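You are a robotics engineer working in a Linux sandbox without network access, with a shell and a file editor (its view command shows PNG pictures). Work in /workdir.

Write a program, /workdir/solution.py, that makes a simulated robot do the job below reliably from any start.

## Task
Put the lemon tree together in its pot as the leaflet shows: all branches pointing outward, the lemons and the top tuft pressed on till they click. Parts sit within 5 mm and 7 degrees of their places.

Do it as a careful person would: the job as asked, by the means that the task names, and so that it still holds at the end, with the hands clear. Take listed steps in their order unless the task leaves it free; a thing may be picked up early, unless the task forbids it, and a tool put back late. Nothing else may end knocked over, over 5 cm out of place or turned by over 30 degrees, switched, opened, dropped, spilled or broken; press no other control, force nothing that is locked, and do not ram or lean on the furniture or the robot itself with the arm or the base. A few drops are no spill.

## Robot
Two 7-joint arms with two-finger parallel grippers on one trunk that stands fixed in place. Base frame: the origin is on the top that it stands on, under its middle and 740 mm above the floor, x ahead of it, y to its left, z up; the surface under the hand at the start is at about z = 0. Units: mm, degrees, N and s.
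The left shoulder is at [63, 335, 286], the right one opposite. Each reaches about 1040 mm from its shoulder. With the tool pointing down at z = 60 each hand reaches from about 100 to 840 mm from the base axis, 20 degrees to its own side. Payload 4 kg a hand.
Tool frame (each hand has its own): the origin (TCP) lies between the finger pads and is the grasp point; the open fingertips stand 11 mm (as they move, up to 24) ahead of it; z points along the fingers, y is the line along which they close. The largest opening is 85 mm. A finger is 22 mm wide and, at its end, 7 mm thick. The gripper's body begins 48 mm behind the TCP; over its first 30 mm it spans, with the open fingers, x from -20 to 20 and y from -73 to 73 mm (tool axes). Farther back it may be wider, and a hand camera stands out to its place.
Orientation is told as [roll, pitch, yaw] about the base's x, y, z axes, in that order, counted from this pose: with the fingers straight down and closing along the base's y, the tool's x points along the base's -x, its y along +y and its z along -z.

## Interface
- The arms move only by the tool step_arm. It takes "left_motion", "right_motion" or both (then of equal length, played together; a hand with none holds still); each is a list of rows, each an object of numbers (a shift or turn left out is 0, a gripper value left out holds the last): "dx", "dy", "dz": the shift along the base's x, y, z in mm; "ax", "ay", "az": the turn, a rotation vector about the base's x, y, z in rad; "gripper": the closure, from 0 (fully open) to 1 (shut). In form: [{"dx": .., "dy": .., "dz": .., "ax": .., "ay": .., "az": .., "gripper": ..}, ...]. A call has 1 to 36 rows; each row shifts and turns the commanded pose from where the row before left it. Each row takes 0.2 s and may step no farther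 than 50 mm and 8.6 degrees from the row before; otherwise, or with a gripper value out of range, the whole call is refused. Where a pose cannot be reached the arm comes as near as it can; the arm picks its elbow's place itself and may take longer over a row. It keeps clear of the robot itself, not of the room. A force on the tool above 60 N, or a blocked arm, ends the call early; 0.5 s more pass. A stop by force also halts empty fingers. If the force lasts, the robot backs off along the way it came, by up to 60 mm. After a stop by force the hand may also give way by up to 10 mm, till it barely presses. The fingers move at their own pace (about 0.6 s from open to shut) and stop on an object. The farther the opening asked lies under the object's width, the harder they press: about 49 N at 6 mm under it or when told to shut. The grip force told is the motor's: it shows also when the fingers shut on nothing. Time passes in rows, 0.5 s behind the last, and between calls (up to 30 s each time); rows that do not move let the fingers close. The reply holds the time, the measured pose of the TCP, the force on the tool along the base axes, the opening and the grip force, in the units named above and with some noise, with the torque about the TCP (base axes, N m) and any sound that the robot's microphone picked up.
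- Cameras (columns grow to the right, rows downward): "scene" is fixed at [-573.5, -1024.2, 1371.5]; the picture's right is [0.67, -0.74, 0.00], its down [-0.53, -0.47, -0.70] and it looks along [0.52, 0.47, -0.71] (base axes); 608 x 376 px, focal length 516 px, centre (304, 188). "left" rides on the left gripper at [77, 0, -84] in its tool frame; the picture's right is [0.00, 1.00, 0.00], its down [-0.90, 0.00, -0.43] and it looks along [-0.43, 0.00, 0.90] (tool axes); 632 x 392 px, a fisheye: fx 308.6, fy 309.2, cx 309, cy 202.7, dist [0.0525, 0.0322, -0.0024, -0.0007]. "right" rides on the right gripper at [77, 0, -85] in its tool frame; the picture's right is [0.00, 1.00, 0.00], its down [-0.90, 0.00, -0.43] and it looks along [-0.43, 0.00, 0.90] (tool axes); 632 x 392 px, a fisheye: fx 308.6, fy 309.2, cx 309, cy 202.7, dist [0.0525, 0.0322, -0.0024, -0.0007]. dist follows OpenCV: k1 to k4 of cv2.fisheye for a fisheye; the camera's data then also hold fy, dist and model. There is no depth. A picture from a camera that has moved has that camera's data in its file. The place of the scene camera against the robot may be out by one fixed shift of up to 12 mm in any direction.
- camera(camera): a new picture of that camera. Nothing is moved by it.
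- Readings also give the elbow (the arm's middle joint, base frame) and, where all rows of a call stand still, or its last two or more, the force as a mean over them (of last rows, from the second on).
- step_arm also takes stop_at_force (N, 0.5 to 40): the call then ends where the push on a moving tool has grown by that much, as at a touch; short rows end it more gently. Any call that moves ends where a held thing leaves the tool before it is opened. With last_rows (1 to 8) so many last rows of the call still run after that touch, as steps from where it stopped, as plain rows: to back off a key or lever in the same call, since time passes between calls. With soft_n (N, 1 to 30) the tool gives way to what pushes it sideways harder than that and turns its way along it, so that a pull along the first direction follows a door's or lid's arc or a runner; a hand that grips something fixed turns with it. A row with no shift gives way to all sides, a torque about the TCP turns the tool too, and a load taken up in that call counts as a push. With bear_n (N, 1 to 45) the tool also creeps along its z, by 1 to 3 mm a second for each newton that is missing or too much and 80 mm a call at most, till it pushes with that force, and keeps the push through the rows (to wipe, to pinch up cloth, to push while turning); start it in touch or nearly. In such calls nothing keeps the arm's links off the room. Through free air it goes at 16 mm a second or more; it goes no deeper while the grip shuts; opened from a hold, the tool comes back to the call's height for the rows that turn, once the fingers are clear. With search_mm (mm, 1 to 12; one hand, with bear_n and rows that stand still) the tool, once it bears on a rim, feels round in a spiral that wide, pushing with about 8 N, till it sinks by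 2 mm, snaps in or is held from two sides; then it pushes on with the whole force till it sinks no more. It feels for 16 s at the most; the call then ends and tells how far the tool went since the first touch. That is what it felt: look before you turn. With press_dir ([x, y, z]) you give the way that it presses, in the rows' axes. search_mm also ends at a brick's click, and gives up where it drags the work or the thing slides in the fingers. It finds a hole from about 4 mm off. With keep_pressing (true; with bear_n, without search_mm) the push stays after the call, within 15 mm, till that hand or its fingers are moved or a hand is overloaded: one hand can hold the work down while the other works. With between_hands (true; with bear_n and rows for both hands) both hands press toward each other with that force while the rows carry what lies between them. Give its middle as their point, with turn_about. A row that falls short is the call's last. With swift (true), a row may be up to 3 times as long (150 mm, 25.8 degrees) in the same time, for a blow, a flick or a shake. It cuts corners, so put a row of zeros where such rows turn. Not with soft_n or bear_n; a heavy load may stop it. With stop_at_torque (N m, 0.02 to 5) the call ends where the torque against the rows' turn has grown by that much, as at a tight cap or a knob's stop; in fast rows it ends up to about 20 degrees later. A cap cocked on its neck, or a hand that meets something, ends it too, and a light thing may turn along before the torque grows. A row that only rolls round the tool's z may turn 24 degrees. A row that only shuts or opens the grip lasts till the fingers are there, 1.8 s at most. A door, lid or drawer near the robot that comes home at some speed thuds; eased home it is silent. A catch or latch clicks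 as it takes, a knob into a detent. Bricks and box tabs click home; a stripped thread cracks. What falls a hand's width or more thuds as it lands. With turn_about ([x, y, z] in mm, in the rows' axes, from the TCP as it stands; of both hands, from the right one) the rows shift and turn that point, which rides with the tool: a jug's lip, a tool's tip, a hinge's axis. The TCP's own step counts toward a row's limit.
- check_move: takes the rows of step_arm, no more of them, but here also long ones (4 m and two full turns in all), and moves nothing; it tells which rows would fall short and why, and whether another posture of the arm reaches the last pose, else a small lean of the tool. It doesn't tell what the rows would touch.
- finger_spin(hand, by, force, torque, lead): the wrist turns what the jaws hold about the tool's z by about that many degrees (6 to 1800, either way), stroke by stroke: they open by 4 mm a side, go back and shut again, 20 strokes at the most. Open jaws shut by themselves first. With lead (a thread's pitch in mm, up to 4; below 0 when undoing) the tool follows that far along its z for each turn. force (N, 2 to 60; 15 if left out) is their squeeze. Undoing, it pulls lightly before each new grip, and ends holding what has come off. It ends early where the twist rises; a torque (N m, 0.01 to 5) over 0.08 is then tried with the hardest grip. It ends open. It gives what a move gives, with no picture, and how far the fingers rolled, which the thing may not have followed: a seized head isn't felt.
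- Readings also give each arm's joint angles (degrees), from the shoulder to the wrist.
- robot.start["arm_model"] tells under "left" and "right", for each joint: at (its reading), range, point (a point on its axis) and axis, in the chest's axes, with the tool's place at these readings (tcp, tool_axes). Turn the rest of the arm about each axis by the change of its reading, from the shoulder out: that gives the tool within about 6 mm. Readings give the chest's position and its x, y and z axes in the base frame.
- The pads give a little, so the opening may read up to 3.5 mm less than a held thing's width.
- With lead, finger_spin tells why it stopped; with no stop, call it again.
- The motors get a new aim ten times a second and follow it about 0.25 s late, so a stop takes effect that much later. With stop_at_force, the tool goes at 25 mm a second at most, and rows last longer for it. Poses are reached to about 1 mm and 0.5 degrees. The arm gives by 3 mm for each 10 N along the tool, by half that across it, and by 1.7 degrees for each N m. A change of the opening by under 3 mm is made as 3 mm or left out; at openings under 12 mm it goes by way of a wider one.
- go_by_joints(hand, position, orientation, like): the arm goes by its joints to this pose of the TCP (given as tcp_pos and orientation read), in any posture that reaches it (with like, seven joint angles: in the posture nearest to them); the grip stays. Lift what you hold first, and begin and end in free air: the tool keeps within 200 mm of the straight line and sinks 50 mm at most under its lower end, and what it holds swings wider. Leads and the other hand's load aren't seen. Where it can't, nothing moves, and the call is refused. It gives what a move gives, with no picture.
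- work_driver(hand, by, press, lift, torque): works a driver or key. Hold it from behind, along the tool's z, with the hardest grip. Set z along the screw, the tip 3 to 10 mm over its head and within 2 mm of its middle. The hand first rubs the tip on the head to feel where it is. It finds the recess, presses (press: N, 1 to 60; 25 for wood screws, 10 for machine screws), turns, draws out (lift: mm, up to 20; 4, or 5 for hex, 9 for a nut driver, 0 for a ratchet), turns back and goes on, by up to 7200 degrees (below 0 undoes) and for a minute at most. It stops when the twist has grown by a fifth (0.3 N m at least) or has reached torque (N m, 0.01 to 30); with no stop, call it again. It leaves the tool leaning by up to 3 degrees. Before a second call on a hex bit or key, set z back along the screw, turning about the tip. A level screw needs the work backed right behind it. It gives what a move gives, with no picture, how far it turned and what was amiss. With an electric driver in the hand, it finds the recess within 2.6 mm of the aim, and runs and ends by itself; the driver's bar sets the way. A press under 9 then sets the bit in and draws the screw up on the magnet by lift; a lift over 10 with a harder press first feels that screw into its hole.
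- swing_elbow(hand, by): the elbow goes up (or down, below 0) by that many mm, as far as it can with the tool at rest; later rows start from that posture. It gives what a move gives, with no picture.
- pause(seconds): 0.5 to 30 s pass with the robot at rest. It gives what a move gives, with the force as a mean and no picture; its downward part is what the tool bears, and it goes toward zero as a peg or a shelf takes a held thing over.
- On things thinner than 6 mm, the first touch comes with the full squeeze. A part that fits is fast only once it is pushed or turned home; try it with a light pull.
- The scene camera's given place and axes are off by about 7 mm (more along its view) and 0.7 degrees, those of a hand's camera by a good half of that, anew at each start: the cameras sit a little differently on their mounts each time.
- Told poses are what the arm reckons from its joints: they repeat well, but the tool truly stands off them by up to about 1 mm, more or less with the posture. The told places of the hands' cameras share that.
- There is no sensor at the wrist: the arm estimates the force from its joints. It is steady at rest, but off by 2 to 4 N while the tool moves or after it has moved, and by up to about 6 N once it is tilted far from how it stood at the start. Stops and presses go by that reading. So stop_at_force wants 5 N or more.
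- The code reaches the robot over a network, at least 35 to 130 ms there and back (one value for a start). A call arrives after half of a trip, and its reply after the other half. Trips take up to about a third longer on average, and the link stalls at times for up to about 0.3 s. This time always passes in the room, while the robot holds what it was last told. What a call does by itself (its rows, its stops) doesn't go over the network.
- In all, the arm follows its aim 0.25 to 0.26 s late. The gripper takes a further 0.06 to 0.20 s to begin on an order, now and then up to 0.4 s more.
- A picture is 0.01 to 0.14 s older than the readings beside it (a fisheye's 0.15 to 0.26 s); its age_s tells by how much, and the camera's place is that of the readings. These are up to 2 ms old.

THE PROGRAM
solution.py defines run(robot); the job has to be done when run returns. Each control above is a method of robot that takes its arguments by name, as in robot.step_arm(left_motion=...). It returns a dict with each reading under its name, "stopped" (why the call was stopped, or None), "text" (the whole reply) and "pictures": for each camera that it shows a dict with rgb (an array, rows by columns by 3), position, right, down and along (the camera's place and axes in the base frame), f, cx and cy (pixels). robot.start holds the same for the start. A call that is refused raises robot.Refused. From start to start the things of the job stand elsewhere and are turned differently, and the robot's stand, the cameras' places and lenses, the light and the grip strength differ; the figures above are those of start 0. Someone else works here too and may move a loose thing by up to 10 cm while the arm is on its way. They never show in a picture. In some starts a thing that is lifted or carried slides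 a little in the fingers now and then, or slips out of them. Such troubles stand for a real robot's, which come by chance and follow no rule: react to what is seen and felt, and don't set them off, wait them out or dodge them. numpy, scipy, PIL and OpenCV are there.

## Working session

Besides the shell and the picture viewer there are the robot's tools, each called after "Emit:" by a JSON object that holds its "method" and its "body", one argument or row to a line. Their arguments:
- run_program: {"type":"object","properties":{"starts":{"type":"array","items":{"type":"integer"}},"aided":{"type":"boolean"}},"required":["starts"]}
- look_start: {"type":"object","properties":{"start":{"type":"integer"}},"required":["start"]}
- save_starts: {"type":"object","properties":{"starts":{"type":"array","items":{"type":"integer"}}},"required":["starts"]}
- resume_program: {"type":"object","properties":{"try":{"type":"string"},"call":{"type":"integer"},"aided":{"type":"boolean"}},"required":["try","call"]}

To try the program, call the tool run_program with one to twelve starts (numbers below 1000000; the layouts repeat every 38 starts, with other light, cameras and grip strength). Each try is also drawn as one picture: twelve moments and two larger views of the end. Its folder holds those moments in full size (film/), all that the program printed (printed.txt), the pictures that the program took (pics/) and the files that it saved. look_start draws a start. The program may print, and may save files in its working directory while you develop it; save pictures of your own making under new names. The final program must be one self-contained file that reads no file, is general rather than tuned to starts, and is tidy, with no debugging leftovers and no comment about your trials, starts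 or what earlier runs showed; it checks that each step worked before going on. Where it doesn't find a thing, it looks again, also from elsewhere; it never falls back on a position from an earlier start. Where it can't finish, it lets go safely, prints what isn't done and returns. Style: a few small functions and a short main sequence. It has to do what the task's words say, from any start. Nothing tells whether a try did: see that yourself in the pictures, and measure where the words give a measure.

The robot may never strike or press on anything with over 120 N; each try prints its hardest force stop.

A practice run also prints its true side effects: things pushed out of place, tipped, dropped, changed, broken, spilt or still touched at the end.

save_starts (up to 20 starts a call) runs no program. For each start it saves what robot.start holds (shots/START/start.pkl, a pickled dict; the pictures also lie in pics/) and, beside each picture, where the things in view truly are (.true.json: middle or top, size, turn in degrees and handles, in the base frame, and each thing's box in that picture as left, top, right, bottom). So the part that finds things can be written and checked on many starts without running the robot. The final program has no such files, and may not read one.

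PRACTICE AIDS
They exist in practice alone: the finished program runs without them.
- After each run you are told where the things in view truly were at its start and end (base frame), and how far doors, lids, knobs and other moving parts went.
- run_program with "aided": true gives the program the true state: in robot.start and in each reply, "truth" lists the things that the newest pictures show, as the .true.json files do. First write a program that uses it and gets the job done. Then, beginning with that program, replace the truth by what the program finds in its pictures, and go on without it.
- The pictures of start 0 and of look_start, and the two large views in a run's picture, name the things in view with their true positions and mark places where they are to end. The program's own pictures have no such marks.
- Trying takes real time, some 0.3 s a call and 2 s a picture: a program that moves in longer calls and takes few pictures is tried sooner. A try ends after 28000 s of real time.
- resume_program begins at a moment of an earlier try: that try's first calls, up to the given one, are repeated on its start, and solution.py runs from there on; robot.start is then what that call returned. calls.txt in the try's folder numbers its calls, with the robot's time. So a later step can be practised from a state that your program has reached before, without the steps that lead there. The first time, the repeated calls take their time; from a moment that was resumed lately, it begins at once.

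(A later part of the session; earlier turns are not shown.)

Emit:
{"method": "run_program", "body": {
  "starts": [0,6,9,13,2,11],
  "aided": true
}}

```text
start 0: the program ran to its end; ended at 2437 s after 1418 calls; force stops 0; side effects: none; picture: runs/011_start0/film.png
truly, at the start (base frame, mm): painted pot middle [400.0, -152.0, 40.0], turned 21.0 degrees; thick trunk middle [391.0, -509.0, 18.0], turned 107.0 degrees; thin trunk middle [583.0, -241.0, 21.0], turned 125.0 degrees; long branch middle [211.0, -142.0, 20.0], turned 180.0 degrees; blossom sprig middle [129.0, -472.0, 20.0], turned -71.0 degrees; long branch middle [282.0, 294.0, 20.0], turned 177.0 degrees; blossom sprig middle [178.0, -361.0, 25.0], turned 4.0 degrees; long branch middle [420.0, 213.0, 37.0], turned 93.0 degrees; blossom sprig middle [314.0, -543.0, 20.0], turned 94.0 degrees; long branch middle [506.0, 217.0, 37.0], turned 93.0 degrees; blossom sprig middle [632.0, -468.0, 20.0], turned 178.0 degrees; imitation lemon middle [256.0, 52.0, 61.0], turned -87.0 degrees; imitation lemon middle [342.0, 57.0, 61.0], turned -87.0 degrees; imitation lemon middle [428.0, 61.0, 61.0], turned -87.0 degrees; imitation lemon middle [514.0, 65.0, 61.0], turned -87.0 degrees; leaf tuft middle [490.0, -345.0, 72.0], turned -90.0 degrees
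truly, at the end (base frame, mm): painted pot middle [400.0, -152.0, 40.0], turned 21.0 degrees; thick trunk middle [400.0, -152.0, 96.0], turned -159.0 degrees; thin trunk middle [401.0, -150.0, 198.0], turned -159.0 degrees; long branch middle [330.0, -179.0, 159.0], turned -159.0 degrees; blossom sprig middle [426.0, -94.0, 233.0], turned 66.0 degrees; long branch middle [373.0, -81.0, 159.0], turned 111.0 degrees; blossom sprig middle [312.0, 323.0, 27.0], turned 176.0 degrees; long branch middle [471.0, -125.0, 159.0], turned 21.0 degrees; blossom sprig middle [348.0, -124.0, 235.0], turned 156.0 degrees; long branch middle [427.0, -222.0, 159.0], turned -69.0 degrees; blossom sprig middle [457.0, -172.0, 235.0], turned -24.0 degrees; imitation lemon middle [432.0, -234.0, 205.0], turned 76.0 degrees; imitation lemon middle [483.0, -120.0, 204.0], turned -102.0 degrees; imitation lemon middle [369.0, -69.0, 204.0], turned 24.0 degrees; imitation lemon middle [318.0, -183.0, 205.0], turned -160.0 degrees; leaf tuft middle [408.0, -144.0, 291.0], turned -157.0 degrees
[1418 t=2437 r=2935 c=477] Not done: 1 sprig not on.

start 6: the program ran to its end; ended at 326 s after 178 calls; force stops 0; side effects: lt sprig3 is still touched; picture: runs/011_start6/film.png
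truly, at the start (base frame, mm): painted pot middle [374.0, -125.0, 40.0], turned -76.0 degrees; thick trunk middle [503.0, -541.0, 17.0], turned 25.0 degrees; thin trunk middle [159.0, -426.0, 21.0], turned 11.0 degrees; long branch middle [199.0, 212.0, 30.0], turned -41.0 degrees; blossom sprig middle [300.0, -512.0, 20.0], turned -12.0 degrees; long branch middle [337.0, 243.0, 37.0], turned 90.0 degrees; blossom sprig middle [194.0, -247.0, 20.0], turned -150.0 degrees; long branch middle [212.0, -5.0, 20.0], turned -176.0 degrees; blossom sprig middle [537.0, -240.0, 20.0], turned 111.0 degrees; long branch middle [466.0, 341.0, 20.0], turned 73.0 degrees; blossom sprig middle [376.0, -266.0, 18.0], turned -112.0 degrees; imitation lemon middle [251.0, 90.0, 61.0], turned -90.0 degrees; imitation lemon middle [337.0, 90.0, 61.0], turned -90.0 degrees; imitation lemon middle [423.0, 90.0, 61.0], turned -90.0 degrees; imitation lemon middle [509.0, 90.0, 61.0], turned -90.0 degrees; leaf tuft middle [490.0, -345.0, 72.0], turned -90.0 degrees
truly, at the end (base frame, mm): painted pot middle [374.0, -125.0, 40.0], turned -76.0 degrees; thick trunk middle [374.0, -125.0, 96.0], turned -166.0 degrees; thin trunk middle [159.0, -426.0, 21.0], turned 11.0 degrees; long branch middle [199.0, 212.0, 30.0], turned -41.0 degrees; blossom sprig middle [300.0, -512.0, 20.0], turned -12.0 degrees; long branch middle [337.0, 243.0, 37.0], turned 90.0 degrees; blossom sprig middle [194.0, -247.0, 20.0], turned -150.0 degrees; long branch middle [212.0, -5.0, 20.0], turned -176.0 degrees; blossom sprig middle [537.0, -240.0, 20.0], turned 111.0 degrees; long branch middle [466.0, 341.0, 20.0], turned 73.0 degrees; blossom sprig middle [235.0, -445.0, 419.0], turned -120.0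 degrees; imitation lemon middle [251.0, 90.0, 61.0], turned -90.0 degrees; imitation lemon middle [337.0, 90.0, 61.0], turned -90.0 degrees; imitation lemon middle [423.0, 90.0, 61.0], turned -90.0 degrees; imitation lemon middle [509.0, 90.0, 61.0], turned -90.0 degrees; leaf tuft middle [490.0, -345.0, 72.0], turned -90.0 degrees
[178 t=326 r=395 c=72] Not done: 4 branch not on, 4 lemon not on, 1 thin trunk not on, 1 tuft not on, 4 sprig not on.

start 9: the program ran to its end; ended at 1673 s after 1017 calls; force stops 0; side effects: lt sprig0 is still touched; picture: runs/011_start9/film.png
truly, at the start (base frame, mm): painted pot middle [388.0, 176.0, 40.0], turned -47.0 degrees; thick trunk middle [122.0, 122.0, 17.0], turned -157.0 degrees; thin trunk middle [204.0, 121.0, 21.0], turned -117.0 degrees; long branch middle [179.0, 569.0, 37.0], turned 85.0 degrees; blossom sprig middle [153.0, -183.0, 18.0], turned 83.0 degrees; long branch middle [265.0, 562.0, 37.0], turned 85.0 degrees; blossom sprig middle [187.0, 24.0, 20.0], turned -1.0 degrees; long branch middle [351.0, 555.0, 37.0], turned 85.0 degrees; blossom sprig middle [373.0, -189.0, 45.0], turned -90.0 degrees; long branch middle [436.0, 547.0, 37.0], turned 85.0 degrees; blossom sprig middle [619.0, -131.0, 20.0], turned 122.0 degrees; imitation lemon middle [167.0, 417.0, 61.0], turned -95.0 degrees; imitation lemon middle [252.0, 410.0, 61.0], turned -95.0 degrees; imitation lemon middle [338.0, 403.0, 61.0], turned -95.0 degrees; imitation lemon middle [424.0, 395.0, 61.0], turned -95.0 degrees; leaf tuft middle [440.0, -45.0, 72.0], turned -90.0 degrees
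truly, at the end (base frame, mm): painted pot middle [385.0, 175.0, 40.0], turned -52.0 degrees; thick trunk middle [384.0, 175.0, 96.0], turned -142.0 degrees; thin trunk middle [385.0, 177.0, 198.0], turned -142.0 degrees; long branch middle [325.0, 128.0, 159.0], turned -142.0 degrees; blossom sprig middle [280.0, 366.0, 418.0], turned -120.0 degrees; long branch middle [444.0, 222.0, 159.0], turned 38.0 degrees; blossom sprig middle [327.0, 185.0, 236.0], turned 173.0 degrees; long branch middle [431.0, 116.0, 159.0], turned -52.0 degrees; blossom sprig middle [393.0, 237.0, 233.0], turned 83.0 degrees; long branch middle [337.0, 234.0, 159.0], turned 128.0 degrees; blossom sprig middle [445.0, 171.0, 234.0], turned -7.0 degrees; imitation lemon middle [454.0, 230.0, 205.0], turned -109.0 degrees; imitation lemon middle [330.0, 244.0, 205.0], turned -36.0 degrees; imitation lemon middle [439.0, 106.0, 205.0], turned -19.0 degrees; imitation lemon middle [315.0, 120.0, 205.0], turned 51.0 degrees; leaf tuft middle [383.0, 184.0, 292.0], turned -52.0 degrees
[1017 t=1672 r=1992 c=308] Not done: 1 sprig not on.

start 13: the program ran to its end; ended at 1817 s after 1095 calls; force stops 1, the hardest at 60 N; side effects: none; picture: runs/011_start13/film.png
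truly, at the start (base frame, mm): painted pot middle [312.0, 303.0, 40.0], turned 3.0 degrees; thick trunk middle [233.0, -125.0, 18.0], turned -75.0 degrees; thin trunk middle [464.0, 263.0, 21.0], turned -57.0 degrees; long branch middle [15.0, 560.0, 20.0], turned 127.0 degrees; blossom sprig middle [371.0, -197.0, 20.0], turned 67.0 degrees; long branch middle [291.0, 638.0, 37.0], turned 94.0 degrees; blossom sprig middle [371.0, 139.0, 27.0], turned 13.0 degrees; long branch middle [377.0, 644.0, 37.0], turned 94.0 degrees; blossom sprig middle [126.0, 140.0, 20.0], turned 67.0 degrees; long branch middle [462.0, 651.0, 37.0], turned 94.0 degrees; blossom sprig middle [636.0, -160.0, 20.0], turned 53.0 degrees; imitation lemon middle [217.0, 479.0, 61.0], turned -86.0 degrees; imitation lemon middle [303.0, 486.0, 61.0], turned -86.0 degrees; imitation lemon middle [388.0, 492.0, 61.0], turned -86.0 degrees; imitation lemon middle [474.0, 499.0, 61.0], turned -86.0 degrees; leaf tuft middle [506.0, 34.0, 72.0], turned -84.0 degrees
truly, at the end (base frame, mm): painted pot middle [312.0, 303.0, 40.0], turned 3.0 degrees; thick trunk middle [312.0, 303.0, 96.0], turned -86.0 degrees; thin trunk middle [311.0, 303.0, 198.0], turned -176.0 degrees; long branch middle [316.0, 227.0, 159.0], turned -86.0 degrees; blossom sprig middle [273.0, 258.0, 235.0], turned -131.0 degrees; long branch middle [387.0, 308.0, 159.0], turned 4.0 degrees; blossom sprig middle [350.0, 348.0, 235.0], turned 49.0 degrees; long branch middle [307.0, 378.0, 159.0], turned 94.0 degrees; blossom sprig middle [266.0, 341.0, 235.0], turned 139.0 degrees; long branch middle [236.0, 298.0, 159.0], turned -176.0 degrees; blossom sprig middle [356.0, 264.0, 235.0], turned -41.0 degrees; imitation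 lemon middle [223.0, 297.0, 205.0], turned -157.0 degrees; imitation lemon middle [306.0, 391.0, 205.0], turned 180.0 degrees; imitation lemon middle [317.0, 215.0, 205.0], turned -99.0 degrees; imitation lemon middle [400.0, 308.0, 205.0], turned 105.0 degrees; leaf tuft middle [317.0, 304.0, 292.0], turned -174.0 degrees
[1095 t=1817 r=2116 c=327] The tree is put together.

start 2: the program ran to its end; ended at 2276 s after 1334 calls; force stops 0; side effects: none; picture: runs/011_start2/film.png
truly, at the start (base frame, mm): painted pot middle [522.0, 92.0, 40.0], turned -64.0 degrees; thick trunk middle [173.0, -12.0, 17.0], turned 151.0 degrees; thin trunk middle [352.0, 70.0, 21.0], turned 91.0 degrees; long branch middle [217.0, 675.0, 20.0], turned 127.0 degrees; blossom sprig middle [320.0, -328.0, 20.0], turned 161.0 degrees; long branch middle [305.0, 186.0, 20.0], turned -147.0 degrees; blossom sprig middle [114.0, -209.0, 20.0], turned 113.0 degrees; long branch middle [403.0, 562.0, 37.0], turned 98.0 degrees; blossom sprig middle [328.0, 24.0, 27.0], turned -176.0 degrees; long branch middle [488.0, 574.0, 37.0], turned 98.0 degrees; blossom sprig middle [576.0, -151.0, 20.0], turned -95.0 degrees; imitation lemon middle [255.0, 386.0, 61.0], turned -82.0 degrees; imitation lemon middle [340.0, 399.0, 61.0], turned -82.0 degrees; imitation lemon middle [425.0, 411.0, 61.0], turned -82.0 degrees; imitation lemon middle [510.0, 423.0, 61.0], turned -82.0 degrees; leaf tuft middle [464.0, -47.0, 72.0], turned -88.0 degrees
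truly, at the end (base frame, mm): painted pot middle [522.0, 92.0, 40.0], turned -64.0 degrees; thick trunk middle [522.0, 92.0, 96.0], turned -154.0 degrees; thin trunk middle [522.0, 93.0, 198.0], turned 26.0 degrees; long branch middle [555.0, 24.0, 159.0], turned -64.0 degrees; blossom sprig middle [578.0, 73.0, 235.0], turned -19.0 degrees; long branch middle [454.0, 59.0, 159.0], turned -154.0 degrees; blossom sprig middle [503.0, 36.0, 235.0], turned -109.0 degrees; long branch middle [590.0, 126.0, 159.0], turned 26.0 degrees; blossom sprig middle [541.0, 149.0, 235.0], turned 71.0 degrees; long branch middle [489.0, 160.0, 159.0], turned 116.0 degrees; blossom sprig middle [466.0, 112.0, 235.0], turned 161.0 degrees; imitation lemon middle [601.0, 131.0, 205.0], turned 161.0 degrees; imitation lemon middle [483.0, 172.0, 205.0], turned -105.0 degrees; imitation lemon middle [443.0, 54.0, 205.0], turned -35.0 degrees; imitation lemon middle [561.0, 13.0, 205.0], turned 5.0 degrees; leaf tuft middle [520.0, 98.0, 292.0], turned -64.0 degrees
[1334 t=2276 r=2675 c=439] The tree is put together.

start 11: the program ran to its end; ended at 1805 s after 1025 calls; force stops 0; side effects: lt sprig0 is still touched; picture: runs/011_start11/film.png
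truly, at the start (base frame, mm): painted pot middle [571.0, -285.0, 40.0], turned -167.0 degrees; thick trunk middle [336.0, -444.0, 48.0], turned -39.0 degrees; thin trunk middle [179.0, -379.0, 21.0], turned 176.0 degrees; long branch middle [192.0, 175.0, 20.0], turned 58.0 degrees; blossom sprig middle [63.0, -537.0, 20.0], turned 14.0 degrees; long branch middle [251.0, -216.0, 20.0], turned 153.0 degrees; blossom sprig middle [415.0, -190.0, 20.0], turned 70.0 degrees; long branch middle [422.0, 112.0, 37.0], turned 86.0 degrees; blossom sprig middle [413.0, -541.0, 37.0], turned 75.0 degrees; long branch middle [508.0, 106.0, 37.0], turned 86.0 degrees; blossom sprig middle [649.0, -613.0, 20.0], turned 152.0 degrees; imitation lemon middle [239.0, -27.0, 61.0], turned -94.0 degrees; imitation lemon middle [325.0, -34.0, 61.0], turned -94.0 degrees; imitation lemon middle [410.0, -40.0, 61.0], turned -94.0 degrees; imitation lemon middle [496.0, -46.0, 61.0], turned -94.0 degrees; leaf tuft middle [529.0, -420.0, 72.0], turned -91.0 degrees
truly, at the end (base frame, mm): painted pot middle [571.0, -285.0, 40.0], turned -167.0 degrees; thick trunk middle [571.0, -285.0, 96.0], turned -76.0 degrees; thin trunk middle [569.0, -287.0, 198.0], turned 14.0 degrees; long branch middle [589.0, -359.0, 159.0], turned -76.0 degrees; blossom sprig middle [302.0, 431.0, 399.0], turned 30.0 degrees; long branch middle [553.0, -212.0, 159.0], turned 104.0 degrees; blossom sprig middle [517.0, -257.0, 234.0], turned 149.0 degrees; long branch middle [497.0, -304.0, 159.0], turned -166.0 degrees; blossom sprig middle [537.0, -338.0, 233.0], turned -121.0 degrees; long branch middle [644.0, -268.0, 159.0], turned 14.0 degrees; blossom sprig middle [619.0, -318.0, 236.0],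 turned -31.0 degrees; imitation lemon middle [591.0, -371.0, 205.0], turned 30.0 degrees; imitation lemon middle [656.0, -265.0, 205.0], turned 149.0 degrees; imitation lemon middle [550.0, -200.0, 205.0], turned 139.0 degrees; imitation lemon middle [485.0, -307.0, 204.0], turned -39.0 degrees; leaf tuft middle [572.0, -290.0, 292.0], turned 164.0 degrees
[1025 t=1805 r=2047 c=294] Not done: 1 sprig not on.
```

```bash
cd /workdir; ls; ls runs | tail -20; wc -l src/*.py
```

```text
build.py
dv.py
ed.py
exp
g1.py
g2.py
g3.py
g4.py
g5.py
g6.py
g7.py
g8.py
g9.py
geo.py
mont.py
mount0.pkl
pics
rs.py
runs
shots
showlog.py
sim.py
solution.py
src
start0
t1.py
t10.py
t11.py
t12.py
t13.py
t14.py
t15.py
t16.py
t2.py
t20.py
t21.py
t22.py
t23.py
t24.py
t25.py
t3.py
t4.py
t5.py
t6.py
t7.py
t8.py
t9.py
tmp
v
vf.py
006_start7
006_start9
007_start0
007_start11
007_start7
007_start9
008_start0
008_start11
008_start7
008_start9
009_start0
009_start7
009_start9
010_start0
011_start0
011_start11
011_start13
011_start2
011_start6
011_start9
   96 src/s00_geom.py
   74 src/s10_kin.py
  136 src/s15_shape.py
   65 src/s20_view.py
  149 src/s25_fit.py
   87 src/s30_parts.py
  201 src/s35_body.py
  168 src/s40_cell.py
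   39 src/s45_colour.py
  204 src/s55_find.py
  142 src/s60_look.py
  264 src/s65_plan.py
  127 src/s70_act.py
  137 src/s75_mount.py
   54 src/s80_search.py
  127 src/s90_main.py
 2070 total
```

```bash
cd /workdir; cat src/s40_cell.py src/s65_plan.py
```

```text
from s35_body import *


# ---------------------------------------------------------------- the robot and what it knows

class Thing:
    """A part or fixture. Its frame is in the base frame or, while it is held, in that hand's tool frame."""

    def __init__(self, kind, frame, pinned=False):
        self.kind, self.frame, self.shape = kind, frame, SHAPES[kind]
        self.hand, self.seat, self.pinned, self.clicked, self.lost = None, None, pinned, False, False
        self.lay, self.tries = frame, 0

    def placed(self, tools):
        return tools[self.hand] @ self.frame if self.hand else self.frame

    def middle(self):
        return apply(self.frame, self.shape.points.mean(0))


def other(hand):
    return HANDS[hand == "left"]


class Cell:
    """The robot's readings, the things around it, and its moves."""

    def __init__(self, robot):
        self.robot, self.reading, self.rng = robot, robot.start, np.random.default_rng(1)
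        self.arms = {hand: Arm(robot.start["arm_model"][hand], robot.start["chest position"]) for hand in HANDS}
        self.mounts, self.whites, self.ahead = {hand: np.eye(4) for hand in HANDS}, {}, {hand: [] for hand in HANDS}
        self.things, self.tried, self.corner = [], [], np.array([795, 690.0])

    def call(self, control, **arguments):
        try:
            self.reading = getattr(self.robot, control)(**arguments)
        except self.robot.Refused as refusal:
            raise NoWay(f"{control} was refused: {refusal}") from None
        for hand in filter(self.held, HANDS):
            self.held(hand).clicked |= "snap" in str(self.reading.get("heard"))
            if self.width(hand) < 3:
                part = self.let_go(hand)
                part.lost = True
                raise Setback(f"the {part.kind} slipped out")
        return self.reading["stopped"]

    def let_go(self, hand):
        part = self.held(hand)
        part.frame, part.hand = part.placed(self.tools()), None
        return part

    def tool(self, hand):
        rot = Rotation.from_euler("xyz", self.reading[hand + "_orientation"], degrees=True).as_matrix()
        return pose(rot @ DOWN, self.reading[hand + "_tcp_pos"])

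    def tools(self):
        return {hand: self.tool(hand) for hand in HANDS}

    def joints(self, hand):
        return np.radians(self.reading[hand + "_joint angles"])

    def width(self, hand):
        return float(np.clip(self.reading[hand + "_grip_width"], 0, 85))

    def force(self, hand):
        return np.array(self.reading[hand + "_contact_force"])

    def all(self, kind):
        return [thing for thing in self.things if thing.kind == kind]

    def seated(self, *kinds):
        return [thing for thing in self.things if thing.kind in kinds and thing.seat]

    def loose(self, *kinds):
        return [thing for thing in self.things if thing.kind in kinds and not (thing.seat or thing.hand)]

    def held(self, hand):
        return next((thing for thing in self.things if thing.hand == hand), None)

    def free_hands(self):
        return [hand for hand in HANDS if not self.held(hand)]

    def load(self, hand):
        """The balls that ride on a tool: its hand and what that holds."""
        thing = self.held(hand)
        return np.concatenate([hand_balls(self.width(hand))] + ([carry(thing.frame, thing.shape.balls)] if thing else []))

    def body(self, hand, q=None):
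        links, tool = link_balls(self.arms[hand], self.joints(hand) if q is None else q)
        return np.concatenate([links, carry(tool, self.load(hand))], -2)

    def space(self, hand, without=(), alone=False, later=()):
        """What this hand's arm has to keep clear of: with the other arm as it is and will later be, or alone."""
        points = [apply(thing.frame, thing.shape.points) for thing in self.things if not thing.hand and thing not in without]
        balls = [POLE] + [column_balls(arm) for arm in self.arms.values()]
        balls += [] if alone else [self.body(other(hand), q) for q in (None, *later)]
        return Space(np.concatenate(points), np.concatenate(balls), self.corner)

    def snap(self, hand):
        self.call("pause", seconds=0.5)
        picture = self.robot.camera(camera=hand)["pictures"][hand]
        return Shot(picture, hand, self.tools(), robot_balls(self.arms, {h: (self.joints(h), self.width(h)) for h in HANDS}), self.mounts)

    def rows(self, hand, rows, **options):
        return self.call("step_arm", **{hand + "_motion": rows}, **options)

    def glide(self, hand, target, pace=30.0, **options):
        """Moves the tool straight to the target, at this many mm a row; tells why it stopped, if it did."""
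        step, twist = gap(self.tool(hand), target)
        count = int(np.clip(np.ceil(max(np.linalg.norm(step) / pace, np.degrees(np.linalg.norm(twist)) / 6)), 1, 36))
        row = dict(zip(("dx", "dy", "dz", "ax", "ay", "az"), (np.r_[step, twist] / count).tolist()))
        return self.rows(hand, [row] * count, **options)

    def grip(self, hand, width):
        self.rows(hand, [{"gripper": float(np.clip(1 - width / 85, 0, 1))}])

    def travel(self, hand, postures):
        """Takes the arm to the first of these postures on a clear way; the other arm makes room for all of them."""
        if min(ball_gap(self.body(hand, q), self.body(other(hand))) for q in postures) > ROBOT_ROOM + 5:
            with contextlib.suppress(NoWay):
                return self.follow(hand, postures[0])
        if self.held(other(hand)):
            raise NoWay(f"no clear way for the {hand} arm")
        self.park(other(hand), postures)
        self.follow(hand, postures[0])

    def follow(self, hand, goal):
        arm = self.arms[hand]
        for attempt in range(4):
            way = route(arm, self.space(hand), self.load(hand), self.joints(hand), goal, self.rng, attempt == 0)
            if way is None:
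                break
            with contextlib.suppress(NoWay):
                for a, b in zip(way, way[1:]):
                    for q in legs(arm, a, b):
                        self.swing(hand, q)
                return
        raise NoWay(f"no clear way for the {hand} arm")

    def swing(self, hand, q, splits=2):
        """One move by the joints, made in halves if the arm refuses it."""
        tool = self.arms[hand].chain(q)[2]
        angles = Rotation.from_matrix(tool[:3, :3] @ DOWN).as_euler("xyz", degrees=True)
        try:
            stop = self.call("go_by_joints", hand=hand, position=tool[:3, 3].tolist(), orientation=angles.tolist(),
                             like=np.degrees(q).tolist())
        except NoWay:
            if not splits:
                raise
            self.swing(hand, (self.joints(hand) + q) / 2, splits - 1)
            return self.swing(hand, q, splits - 1)
        if stop or apart(self.tool(hand), tool)[0] > 10:
            raise Setback(f"the {hand} arm did not arrive: {stop}")
        if abs(self.joints(hand) - q).max() > 0.5:
            raise NoWay(f"the {hand} arm took another posture")

    def park(self, hand, later=()):
        """Draws the arm back, high over its own side of the table and clear of the other's later postures."""
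        arm, side = self.arms[hand], 1 if hand == "left" else -1
        space, load = self.space(hand, later=later), self.load(hand)
        for x, y in ((280, 420), (60, 600), (-220, 420), (380, 200)):
            tools = shift([x, side * y, 440]) @ turn(Z, np.arange(0, 360, 30)) @ pose(DOWN)
            q, cost = posture_costs(arm, tools, self.joints(hand))
            q = q.reshape(-1, 7)[np.argsort(cost, None)[:min(40, np.isfinite(cost).sum())]]
            for posture in q[space.arm_gap(arm, q, load) > 30][:1] if len(q) else ():
                with contextlib.suppress(NoWay):
                    return self.follow(hand, posture)
        raise NoWay(f"no room to park the {hand} arm")
from s60_look import *


# ---------------------------------------------------------------- grasps and seats

# Where a part may be held: middle, axis, width and cost.
HOLDS = {"thick trunk": [((0, 0, 66.5), Z, 47.5, 0), ((0, 0, 26), Z, 21, 0.5)],
         "thin trunk": [((0, 0, 54.7), Z, 41.6, 0), ((0, 0, 80), Z, 12.2, 1), ((0, 0, 14), Z, 15.3, 1)],
         "branch": [((x, 0, 34), X, 11.2, abs(x - 24) / 20) for x in (16, 24, 34, 44)],
         "sprig": [((14, 0, 41.1), (0.88, 0, 0.47), 9.5, 0.6), ((21, 0, 44.2), (0.93, 0, 0.37), 9.5, 0),
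                   ((29, 0, 47.1), (0.95, 0, 0.32), 9.5, 0.3)],
         "lemon": [((0, 0, 29), Z, 44.6, 0)],
         "tuft": [((0, 0, 16), Z, 15.8, 0)]}
# The square pegs serve as holds while a part passes from hand to hand.
PEGS = {"thick trunk": ((0, 0, -18), Z, 14, 0), "thin trunk": ((0, 0, -9), Z, 10, 0),
        "branch": ((0, 0, 11), Z, 7.8, 0), "sprig": ((0, 0, 11), Z, 7.8, 0)}
UPRIGHT = {"branch": turn(Y, 8), "sprig": turn(Y, 20)}
OPENING = 16
HOVER = 11
ANY_TURN = turn(Z, np.arange(0, 360, 30))
# What takes a part, the part's frames there, and how deep it goes in.
SEATS = {"thick trunk": ("pot", quarter_turns(POT_SOCKET), 33.5),
         "branch": ("thick trunk", BRANCH_SOCKETS @ shift(-20 * Z), 20),
         "lemon": ("branch", LEMON_SEAT @ ANY_TURN, 12.8),
         "thin trunk": ("thick trunk", quarter_turns(THIN_SOCKET @ shift(2.3 * Z)), 19.7),
         "tuft": ("thin trunk", TUFT_SEAT @ ANY_TURN, 14),
         "sprig": ("thin trunk", SPRIG_SOCKETS @ shift(-20 * Z), 20)}
Goal = collections.namedtuple("Goal", "owner frame cost")
Grasps = collections.namedtuple("Grasps", "frames widths costs by_peg")


@functools.cache
def grasps(kind):
    """Tool poses in a part's frame that hold it and touch it nowhere else."""
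    surface, angles, rows = cKDTree(SHAPES[kind].points), np.arange(0, 360, 15), []
    roll, pitch = (v.ravel() for v in np.meshgrid(angles, angles))
    for hold in filter(None, [*HOLDS[kind], PEGS.get(kind)]):
        middle, axis, width, cost = hold
        # A peg or a curved stem that is gripped askew rolls flat between the pads.
        by_peg = hold is PEGS.get(kind)
        skew = abs(wrap(roll, 90)) / 15 * (by_peg or kind in UPRIGHT)
        edgewise = (abs(wrap(roll, 180)) > 45) * (kind in UPRIGHT and not by_peg)
        for bite, shallow in ((15, 0), (8, 1), (4.5, 3))[:2 + (width < 16)]:
            frames = frame_from(axis, Y, middle) @ turn(Z, roll) @ turn(Y, pitch) @ shift((bite - finger_tip(width)) * Z)
            good = skew < (1.5 if kind in UPRIGHT else 0.5)
            for opening, back, need in ((3, 0, -0.5), (OPENING, 0, 3), (OPENING, 14, 3), (OPENING, 28, 3)):
                balls = carry(frames[good] @ shift(-back * Z), hand_balls(width + opening))
                good[good] = (surface.query(balls[..., :3], distance_upper_bound=25)[0] - balls[..., 3]).min(-1) > need
            costs = (cost + shallow + 2 * skew + 1.5 * edgewise)[good]
            rows.append((frames[good], np.full(len(costs), width), costs, np.full(len(costs), by_peg)))
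    return Grasps(*map(np.concatenate, zip(*rows)))


def seats(cell, part):
    """The free places for a part on the tree."""
    host, frames, _ = SEATS[part.kind]
    taken = [thing.frame[:3, 3] for thing in cell.seated(part.kind)]
    return [Goal(owner, frame, 0) for owner in cell.all(host) if owner.seat or host == "pot" for frame in frames
            if all(np.linalg.norm((owner.frame @ frame)[:3, 3] - place) > 12 for place in taken)]


def spots(cell, part):
    """Free places on the table, where a part may be laid as it lay before or, better, stood upright."""
    low, high = table_of(cell.things)
    places = np.stack(np.meshgrid(np.arange(180, 541, 20), np.arange(-480, 481, 20), 0.0), -1).reshape(-1, 3)
    taken = [apply(thing.frame, thing.shape.points) for thing in cell.things if not thing.hand]
    taken += [apply(cell.all("pot")[0].frame, ring(150)), *(apply(shift(arm.shoulder), ring(80)) for arm in cell.arms.values())]
    room = cKDTree(np.concatenate(taken)[:, :2]).query(places[:, :2])[0]
    room = np.minimum(room, np.minimum(places - low, high - places)[:, 1] - 30)
    order, goals = np.argsort(-room), []
    for tilt, cost in ((part.lay if part.hand else part.frame, 3), (UPRIGHT.get(part.kind), 0))[:1 + (part.kind in UPRIGHT)]:
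        points = apply(tilt, part.shape.points)
        grounded = shift(-np.r_[points[:, :2].mean(0), points[:, 2].min()]) @ tilt
        goals += [Goal(None, frame, cost + frame[0, 2] + 200 / max(room[i], 20))
                  for i in order[np.sort(thin_out(places[order], 150))[:3]] for frame in shift(places[i]) @ ANY_TURN @ grounded]
    return goals


def goal_pose(goal):
    return goal.owner.frame @ goal.frame if goal.owner else goal.frame


def pick_path(tool):
    """The tool's poses for a pick: waiting above, backed off, gripping, lifted."""
    backed = tool @ shift(-30 * Z)
    return np.stack([shift(30 * Z) @ backed, backed, tool, shift(55 * Z) @ tool], -3)


def pass_path(tool):
    """The tool's poses as it takes a part from the other hand or leaves it there: waiting, backed off, gripping."""
    return tool @ shift(np.outer([-65, -30, 0], Z))


def place_path(kind, goal, grasp):
    """The tool's poses for a placing: waiting, hovering, letting go, backed off, away."""
    frame = goal_pose(goal)
    if goal.owner:
        hover = frame @ shift((SEATS[kind][2] + HOVER) * Z)
        waiting = hover @ shift((28, 0, 12) if kind == "sprig" else (0, 0, 30))
    else:
        hover, waiting = shift(20 * Z) @ frame, shift(55 * Z) @ frame
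    backed = frame @ grasp @ shift(-30 * Z)
    away = shift(15 * Z) @ backed @ shift(-25 * Z)
    return np.stack([waiting @ grasp, hover @ grasp, frame @ grasp, backed, away], -3)


# ---------------------------------------------------------------- planning a part's way to its seat

PASS_COST = 6
Pick = collections.namedtuple("Pick", "cost part hand grasp width postures")
Place = collections.namedtuple("Place", "cost goal postures")
Take = collections.namedtuple("Take", "cost grasp width")


def cheapest(plans):
    return min(filter(None, plans), key=lambda plan: plan.cost, default=None)


def path_gap(space, path, width):
    """The least gap around the opened hand along a path."""
    halves = pose(path[1:, :3, :3], (path[1:, :3, 3] + path[:-1, :3, 3]) / 2)
    return space.gap(carry(np.r_[path, halves], hand_balls(width + OPENING)), 10).min()


def crowding(gaps, need):
    return np.where(gaps > need, 12 / np.maximum(gaps, 1) - 1.2, np.inf)


def rough_costs(cell, hand, tools):
    """What the best posture for each tool pose costs, with a dislike of a hand that lies flat and of what was tried."""
    batches = np.array_split(tools, len(tools) // 1000 + 1)
    costs = np.concatenate([posture_costs(cell.arms[hand], batch)[1].min(1) for batch in batches])
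    for tool in (tool for by, tool in cell.tried if by == hand):
        costs += 3 * (abs(tools - tool)[:, :3] < (0.4, 0.4, 0.4, 15)).all((1, 2))
    return costs + 4 * (tools[:, 2, 2] + 1) ** 2


class Placing:
    """Ways for a hand that holds a part to put it at one of these goals."""

    def __init__(self, cell, part, goals, need):
        self.cell, self.kind, self.goals, self.need = cell, part.kind, goals, need
        self.space, self.targets = cell.space("left", [part], alone=True), np.array([goal_pose(goal) for goal in goals])

    def costs(self, hand, frames):
        tools = (self.targets @ frames[:, None]).reshape(-1, 4, 4)
        return rough_costs(self.cell, hand, tools).reshape(len(frames), -1) + [goal.cost for goal in self.goals]

    def guess(self, hand, rows):
        """What the first few of these grasps will cost at least."""
        known, costs = grasps(self.kind), np.full(len(rows), np.inf)
        first = np.flatnonzero(~known.by_peg[rows] | (self.goals[0].owner is None))[:max(60, 6000 // len(self.goals))]
        if len(first):
            costs[first] = self.costs(hand, known.frames[rows[first]]).min(1)
        return costs

    def plan(self, hand, grasp, width):
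        rough, best = self.costs(hand, grasp[None])[0], None
        for i in np.argsort(rough)[:min(12, np.isfinite(rough).sum())]:
            if best and best.cost <= rough[i]:
                break
            path = place_path(self.kind, self.goals[i], grasp)
            cost = rough[i] + crowding(path_gap(self.space, path, width), self.need)
            if cost < (best.cost if best else np.inf):
                found = clear_posture(self.cell.arms[hand], self.space, path, self.cell.joints(hand))
                best = Place(cost, self.goals[i], found[0]) if found else best
        return best


class Passing:
    """Ways for a hand that holds a part to give it to the other, which then places it or gives it back in a better grasp."""

    def __init__(self, placing):
        self.known, self.takes = grasps(placing.kind), {}
        frames, widths, costs, by_peg = self.known
        rows = np.argsort(costs + 4 * (frames[:, 2, 2] + 1) ** 2)
        for hand in HANDS:
            bounds = costs[rows] + placing.guess(hand, rows)
            plans = ((i, placing.plan(hand, frames[i], widths[i])) for i in rows[np.argsort(bounds)[:min(90, np.isfinite(bounds).sum())]])
            self.takes[hand] = sorted((Take(costs[i] + plan.cost, frames[i], widths[i]) for i, plan in plans if plan), key=lambda take: take.cost)[:40]
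        spare = np.flatnonzero(by_peg & (costs == 0))[::2]
        onward = {hand: [(i, self.plan(hand, frames[i], widths[i])) for i in spare] for hand in HANDS}
        for hand in HANDS:
            self.takes[hand] += [Take(plan.cost, frames[i], widths[i]) for i, plan in onward[hand] if plan]

    def guess(self, hand, rows):
        return PASS_COST + 1.5 * ~self.known.by_peg[rows]

    def options(self, hand, grasp, width):
        """The grasps by which the other hand can take the part from this one, the best first."""
        giver, options = carry(grasp @ shift(np.outer([0, -20], Z)), bulky_hand(width)).reshape(-1, 4), []
        for take in self.takes[other(hand)]:
            room = ball_gap(carry(take.grasp, bulky_hand(take.width)), giver)
            if room > 3:
                options.append(take._replace(cost=PASS_COST + take.cost + crowding(min(room, 10), 3)))
        return sorted(options, key=lambda take: take.cost)

    def plan(self, hand, grasp, width):
        return cheapest(self.options(hand, grasp, width))


@functools.cache
def bulky_hand(width):
    """The opened hand, with room to spare around its body."""
    balls = hand_balls(width + OPENING)
    return balls + np.outer(balls[:, 2] < -60, (0, 0, 0, 7))


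def best_pick(cell, part, onward, need):
    """The best way for either hand to pick a part up so that it can then go on in this way; or None."""
    frames, widths, costs, _ = grasps(part.kind)
    space, tools, choices, best = cell.space("left", [part], alone=True), part.frame @ frames, [], None
    costs = np.where(tools[:, 2, 2] < 0.1, costs, np.inf)
    for width in np.unique(widths[np.isfinite(costs)]):
        rows = np.isfinite(costs) & (widths == width)
        costs[rows] += crowding(space.gap(carry(tools[rows], hand_balls(width + OPENING)), 10), need)
    usable = np.flatnonzero(np.isfinite(costs))
    for hand in HANDS if len(usable) else ():
        picking = costs[usable] + rough_costs(cell, hand, tools[usable])
        order = np.argsort(picking)[:np.isfinite(picking).sum()]
        choices += [(a + b, a, i, hand) for a, b, i in zip(picking[order], onward.guess(hand, usable[order]), usable[order])]
    for bound, cost, i, hand in sorted(choices)[:200]:
        if bound + 0.3 >= (best.cost if best else np.inf):
            break
        path = pick_path(tools[i])
        found = path_gap(space, path, widths[i]) > need and clear_posture(cell.arms[hand], space, path, cell.joints(hand))
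        plan = found and onward.plan(hand, frames[i], widths[i])
        if plan:
            best = cheapest([best, Pick(cost + plan.cost, part, hand, frames[i], widths[i], found[0])])
    return best


def pick_for_seat(cell, parts, need):
    """The best pick of one of these parts that leads to a seat, at once or by way of the other hand."""
    goals = seats(cell, parts[0])
    best = cheapest(best_pick(cell, part, Placing(cell, part, goals, need), need) for part in parts)
    if best and best.cost < PASS_COST + 3:
        return best
    passing = Passing(Placing(cell, parts[0], goals, need))
    return cheapest([best, *(best_pick(cell, part, passing, need) for part in parts)])


def pick_for_spot(cell, parts, need):
    """The best pick of one of these parts that leads to a free spot on the table."""
    return cheapest(best_pick(cell, part, Placing(cell, part, spots(cell, part), need), need) for part in parts)


def meeting(cell, hand, takes):
    """Where the hands meet for one of these takes: the giver's postures and the taker's pick."""
    part, taker, count = cell.held(hand), other(hand), 2000
    space = cell.space(hand, alone=True)
    for take in takes[:6]:
        frames = pose(Rotation.random(count, cell.rng).as_matrix(), cell.rng.uniform((200, -300, 180), (520, 300, 450), (count, 3)))
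        tools = {hand: frames @ inv(part.frame), taker: frames @ take.grasp}
        costs = frames[:, 2, 3] / 150 + sum(posture_costs(cell.arms[h], tools[h], cell.joints(h))[1].min(1) for h in HANDS)
        for i in np.argsort(costs)[:min(80, np.isfinite(costs).sum())]:
            paths = {hand: pass_path(tools[hand][i])[::-1], taker: pass_path(tools[taker][i])}
            if min(space.gap(carry(paths[h], cell.load(h))).min() for h in HANDS) < 39:
                continue
            found = {h: clear_posture(cell.arms[h], space, paths[h], cell.joints(h)) for h in HANDS}
            if all(found.values()) and all(ball_gap(link_balls(cell.arms[h], found[h][0])[0],
                                                    cell.body(other(h), found[other(h)][0]).reshape(-1, 4)).min() > 30 for h in HANDS):
                return found[hand][0], Pick(take.cost, part, taker, take.grasp, take.width, found[taker][0])
    raise Setback(f"no place to pass the {part.kind} on")
```

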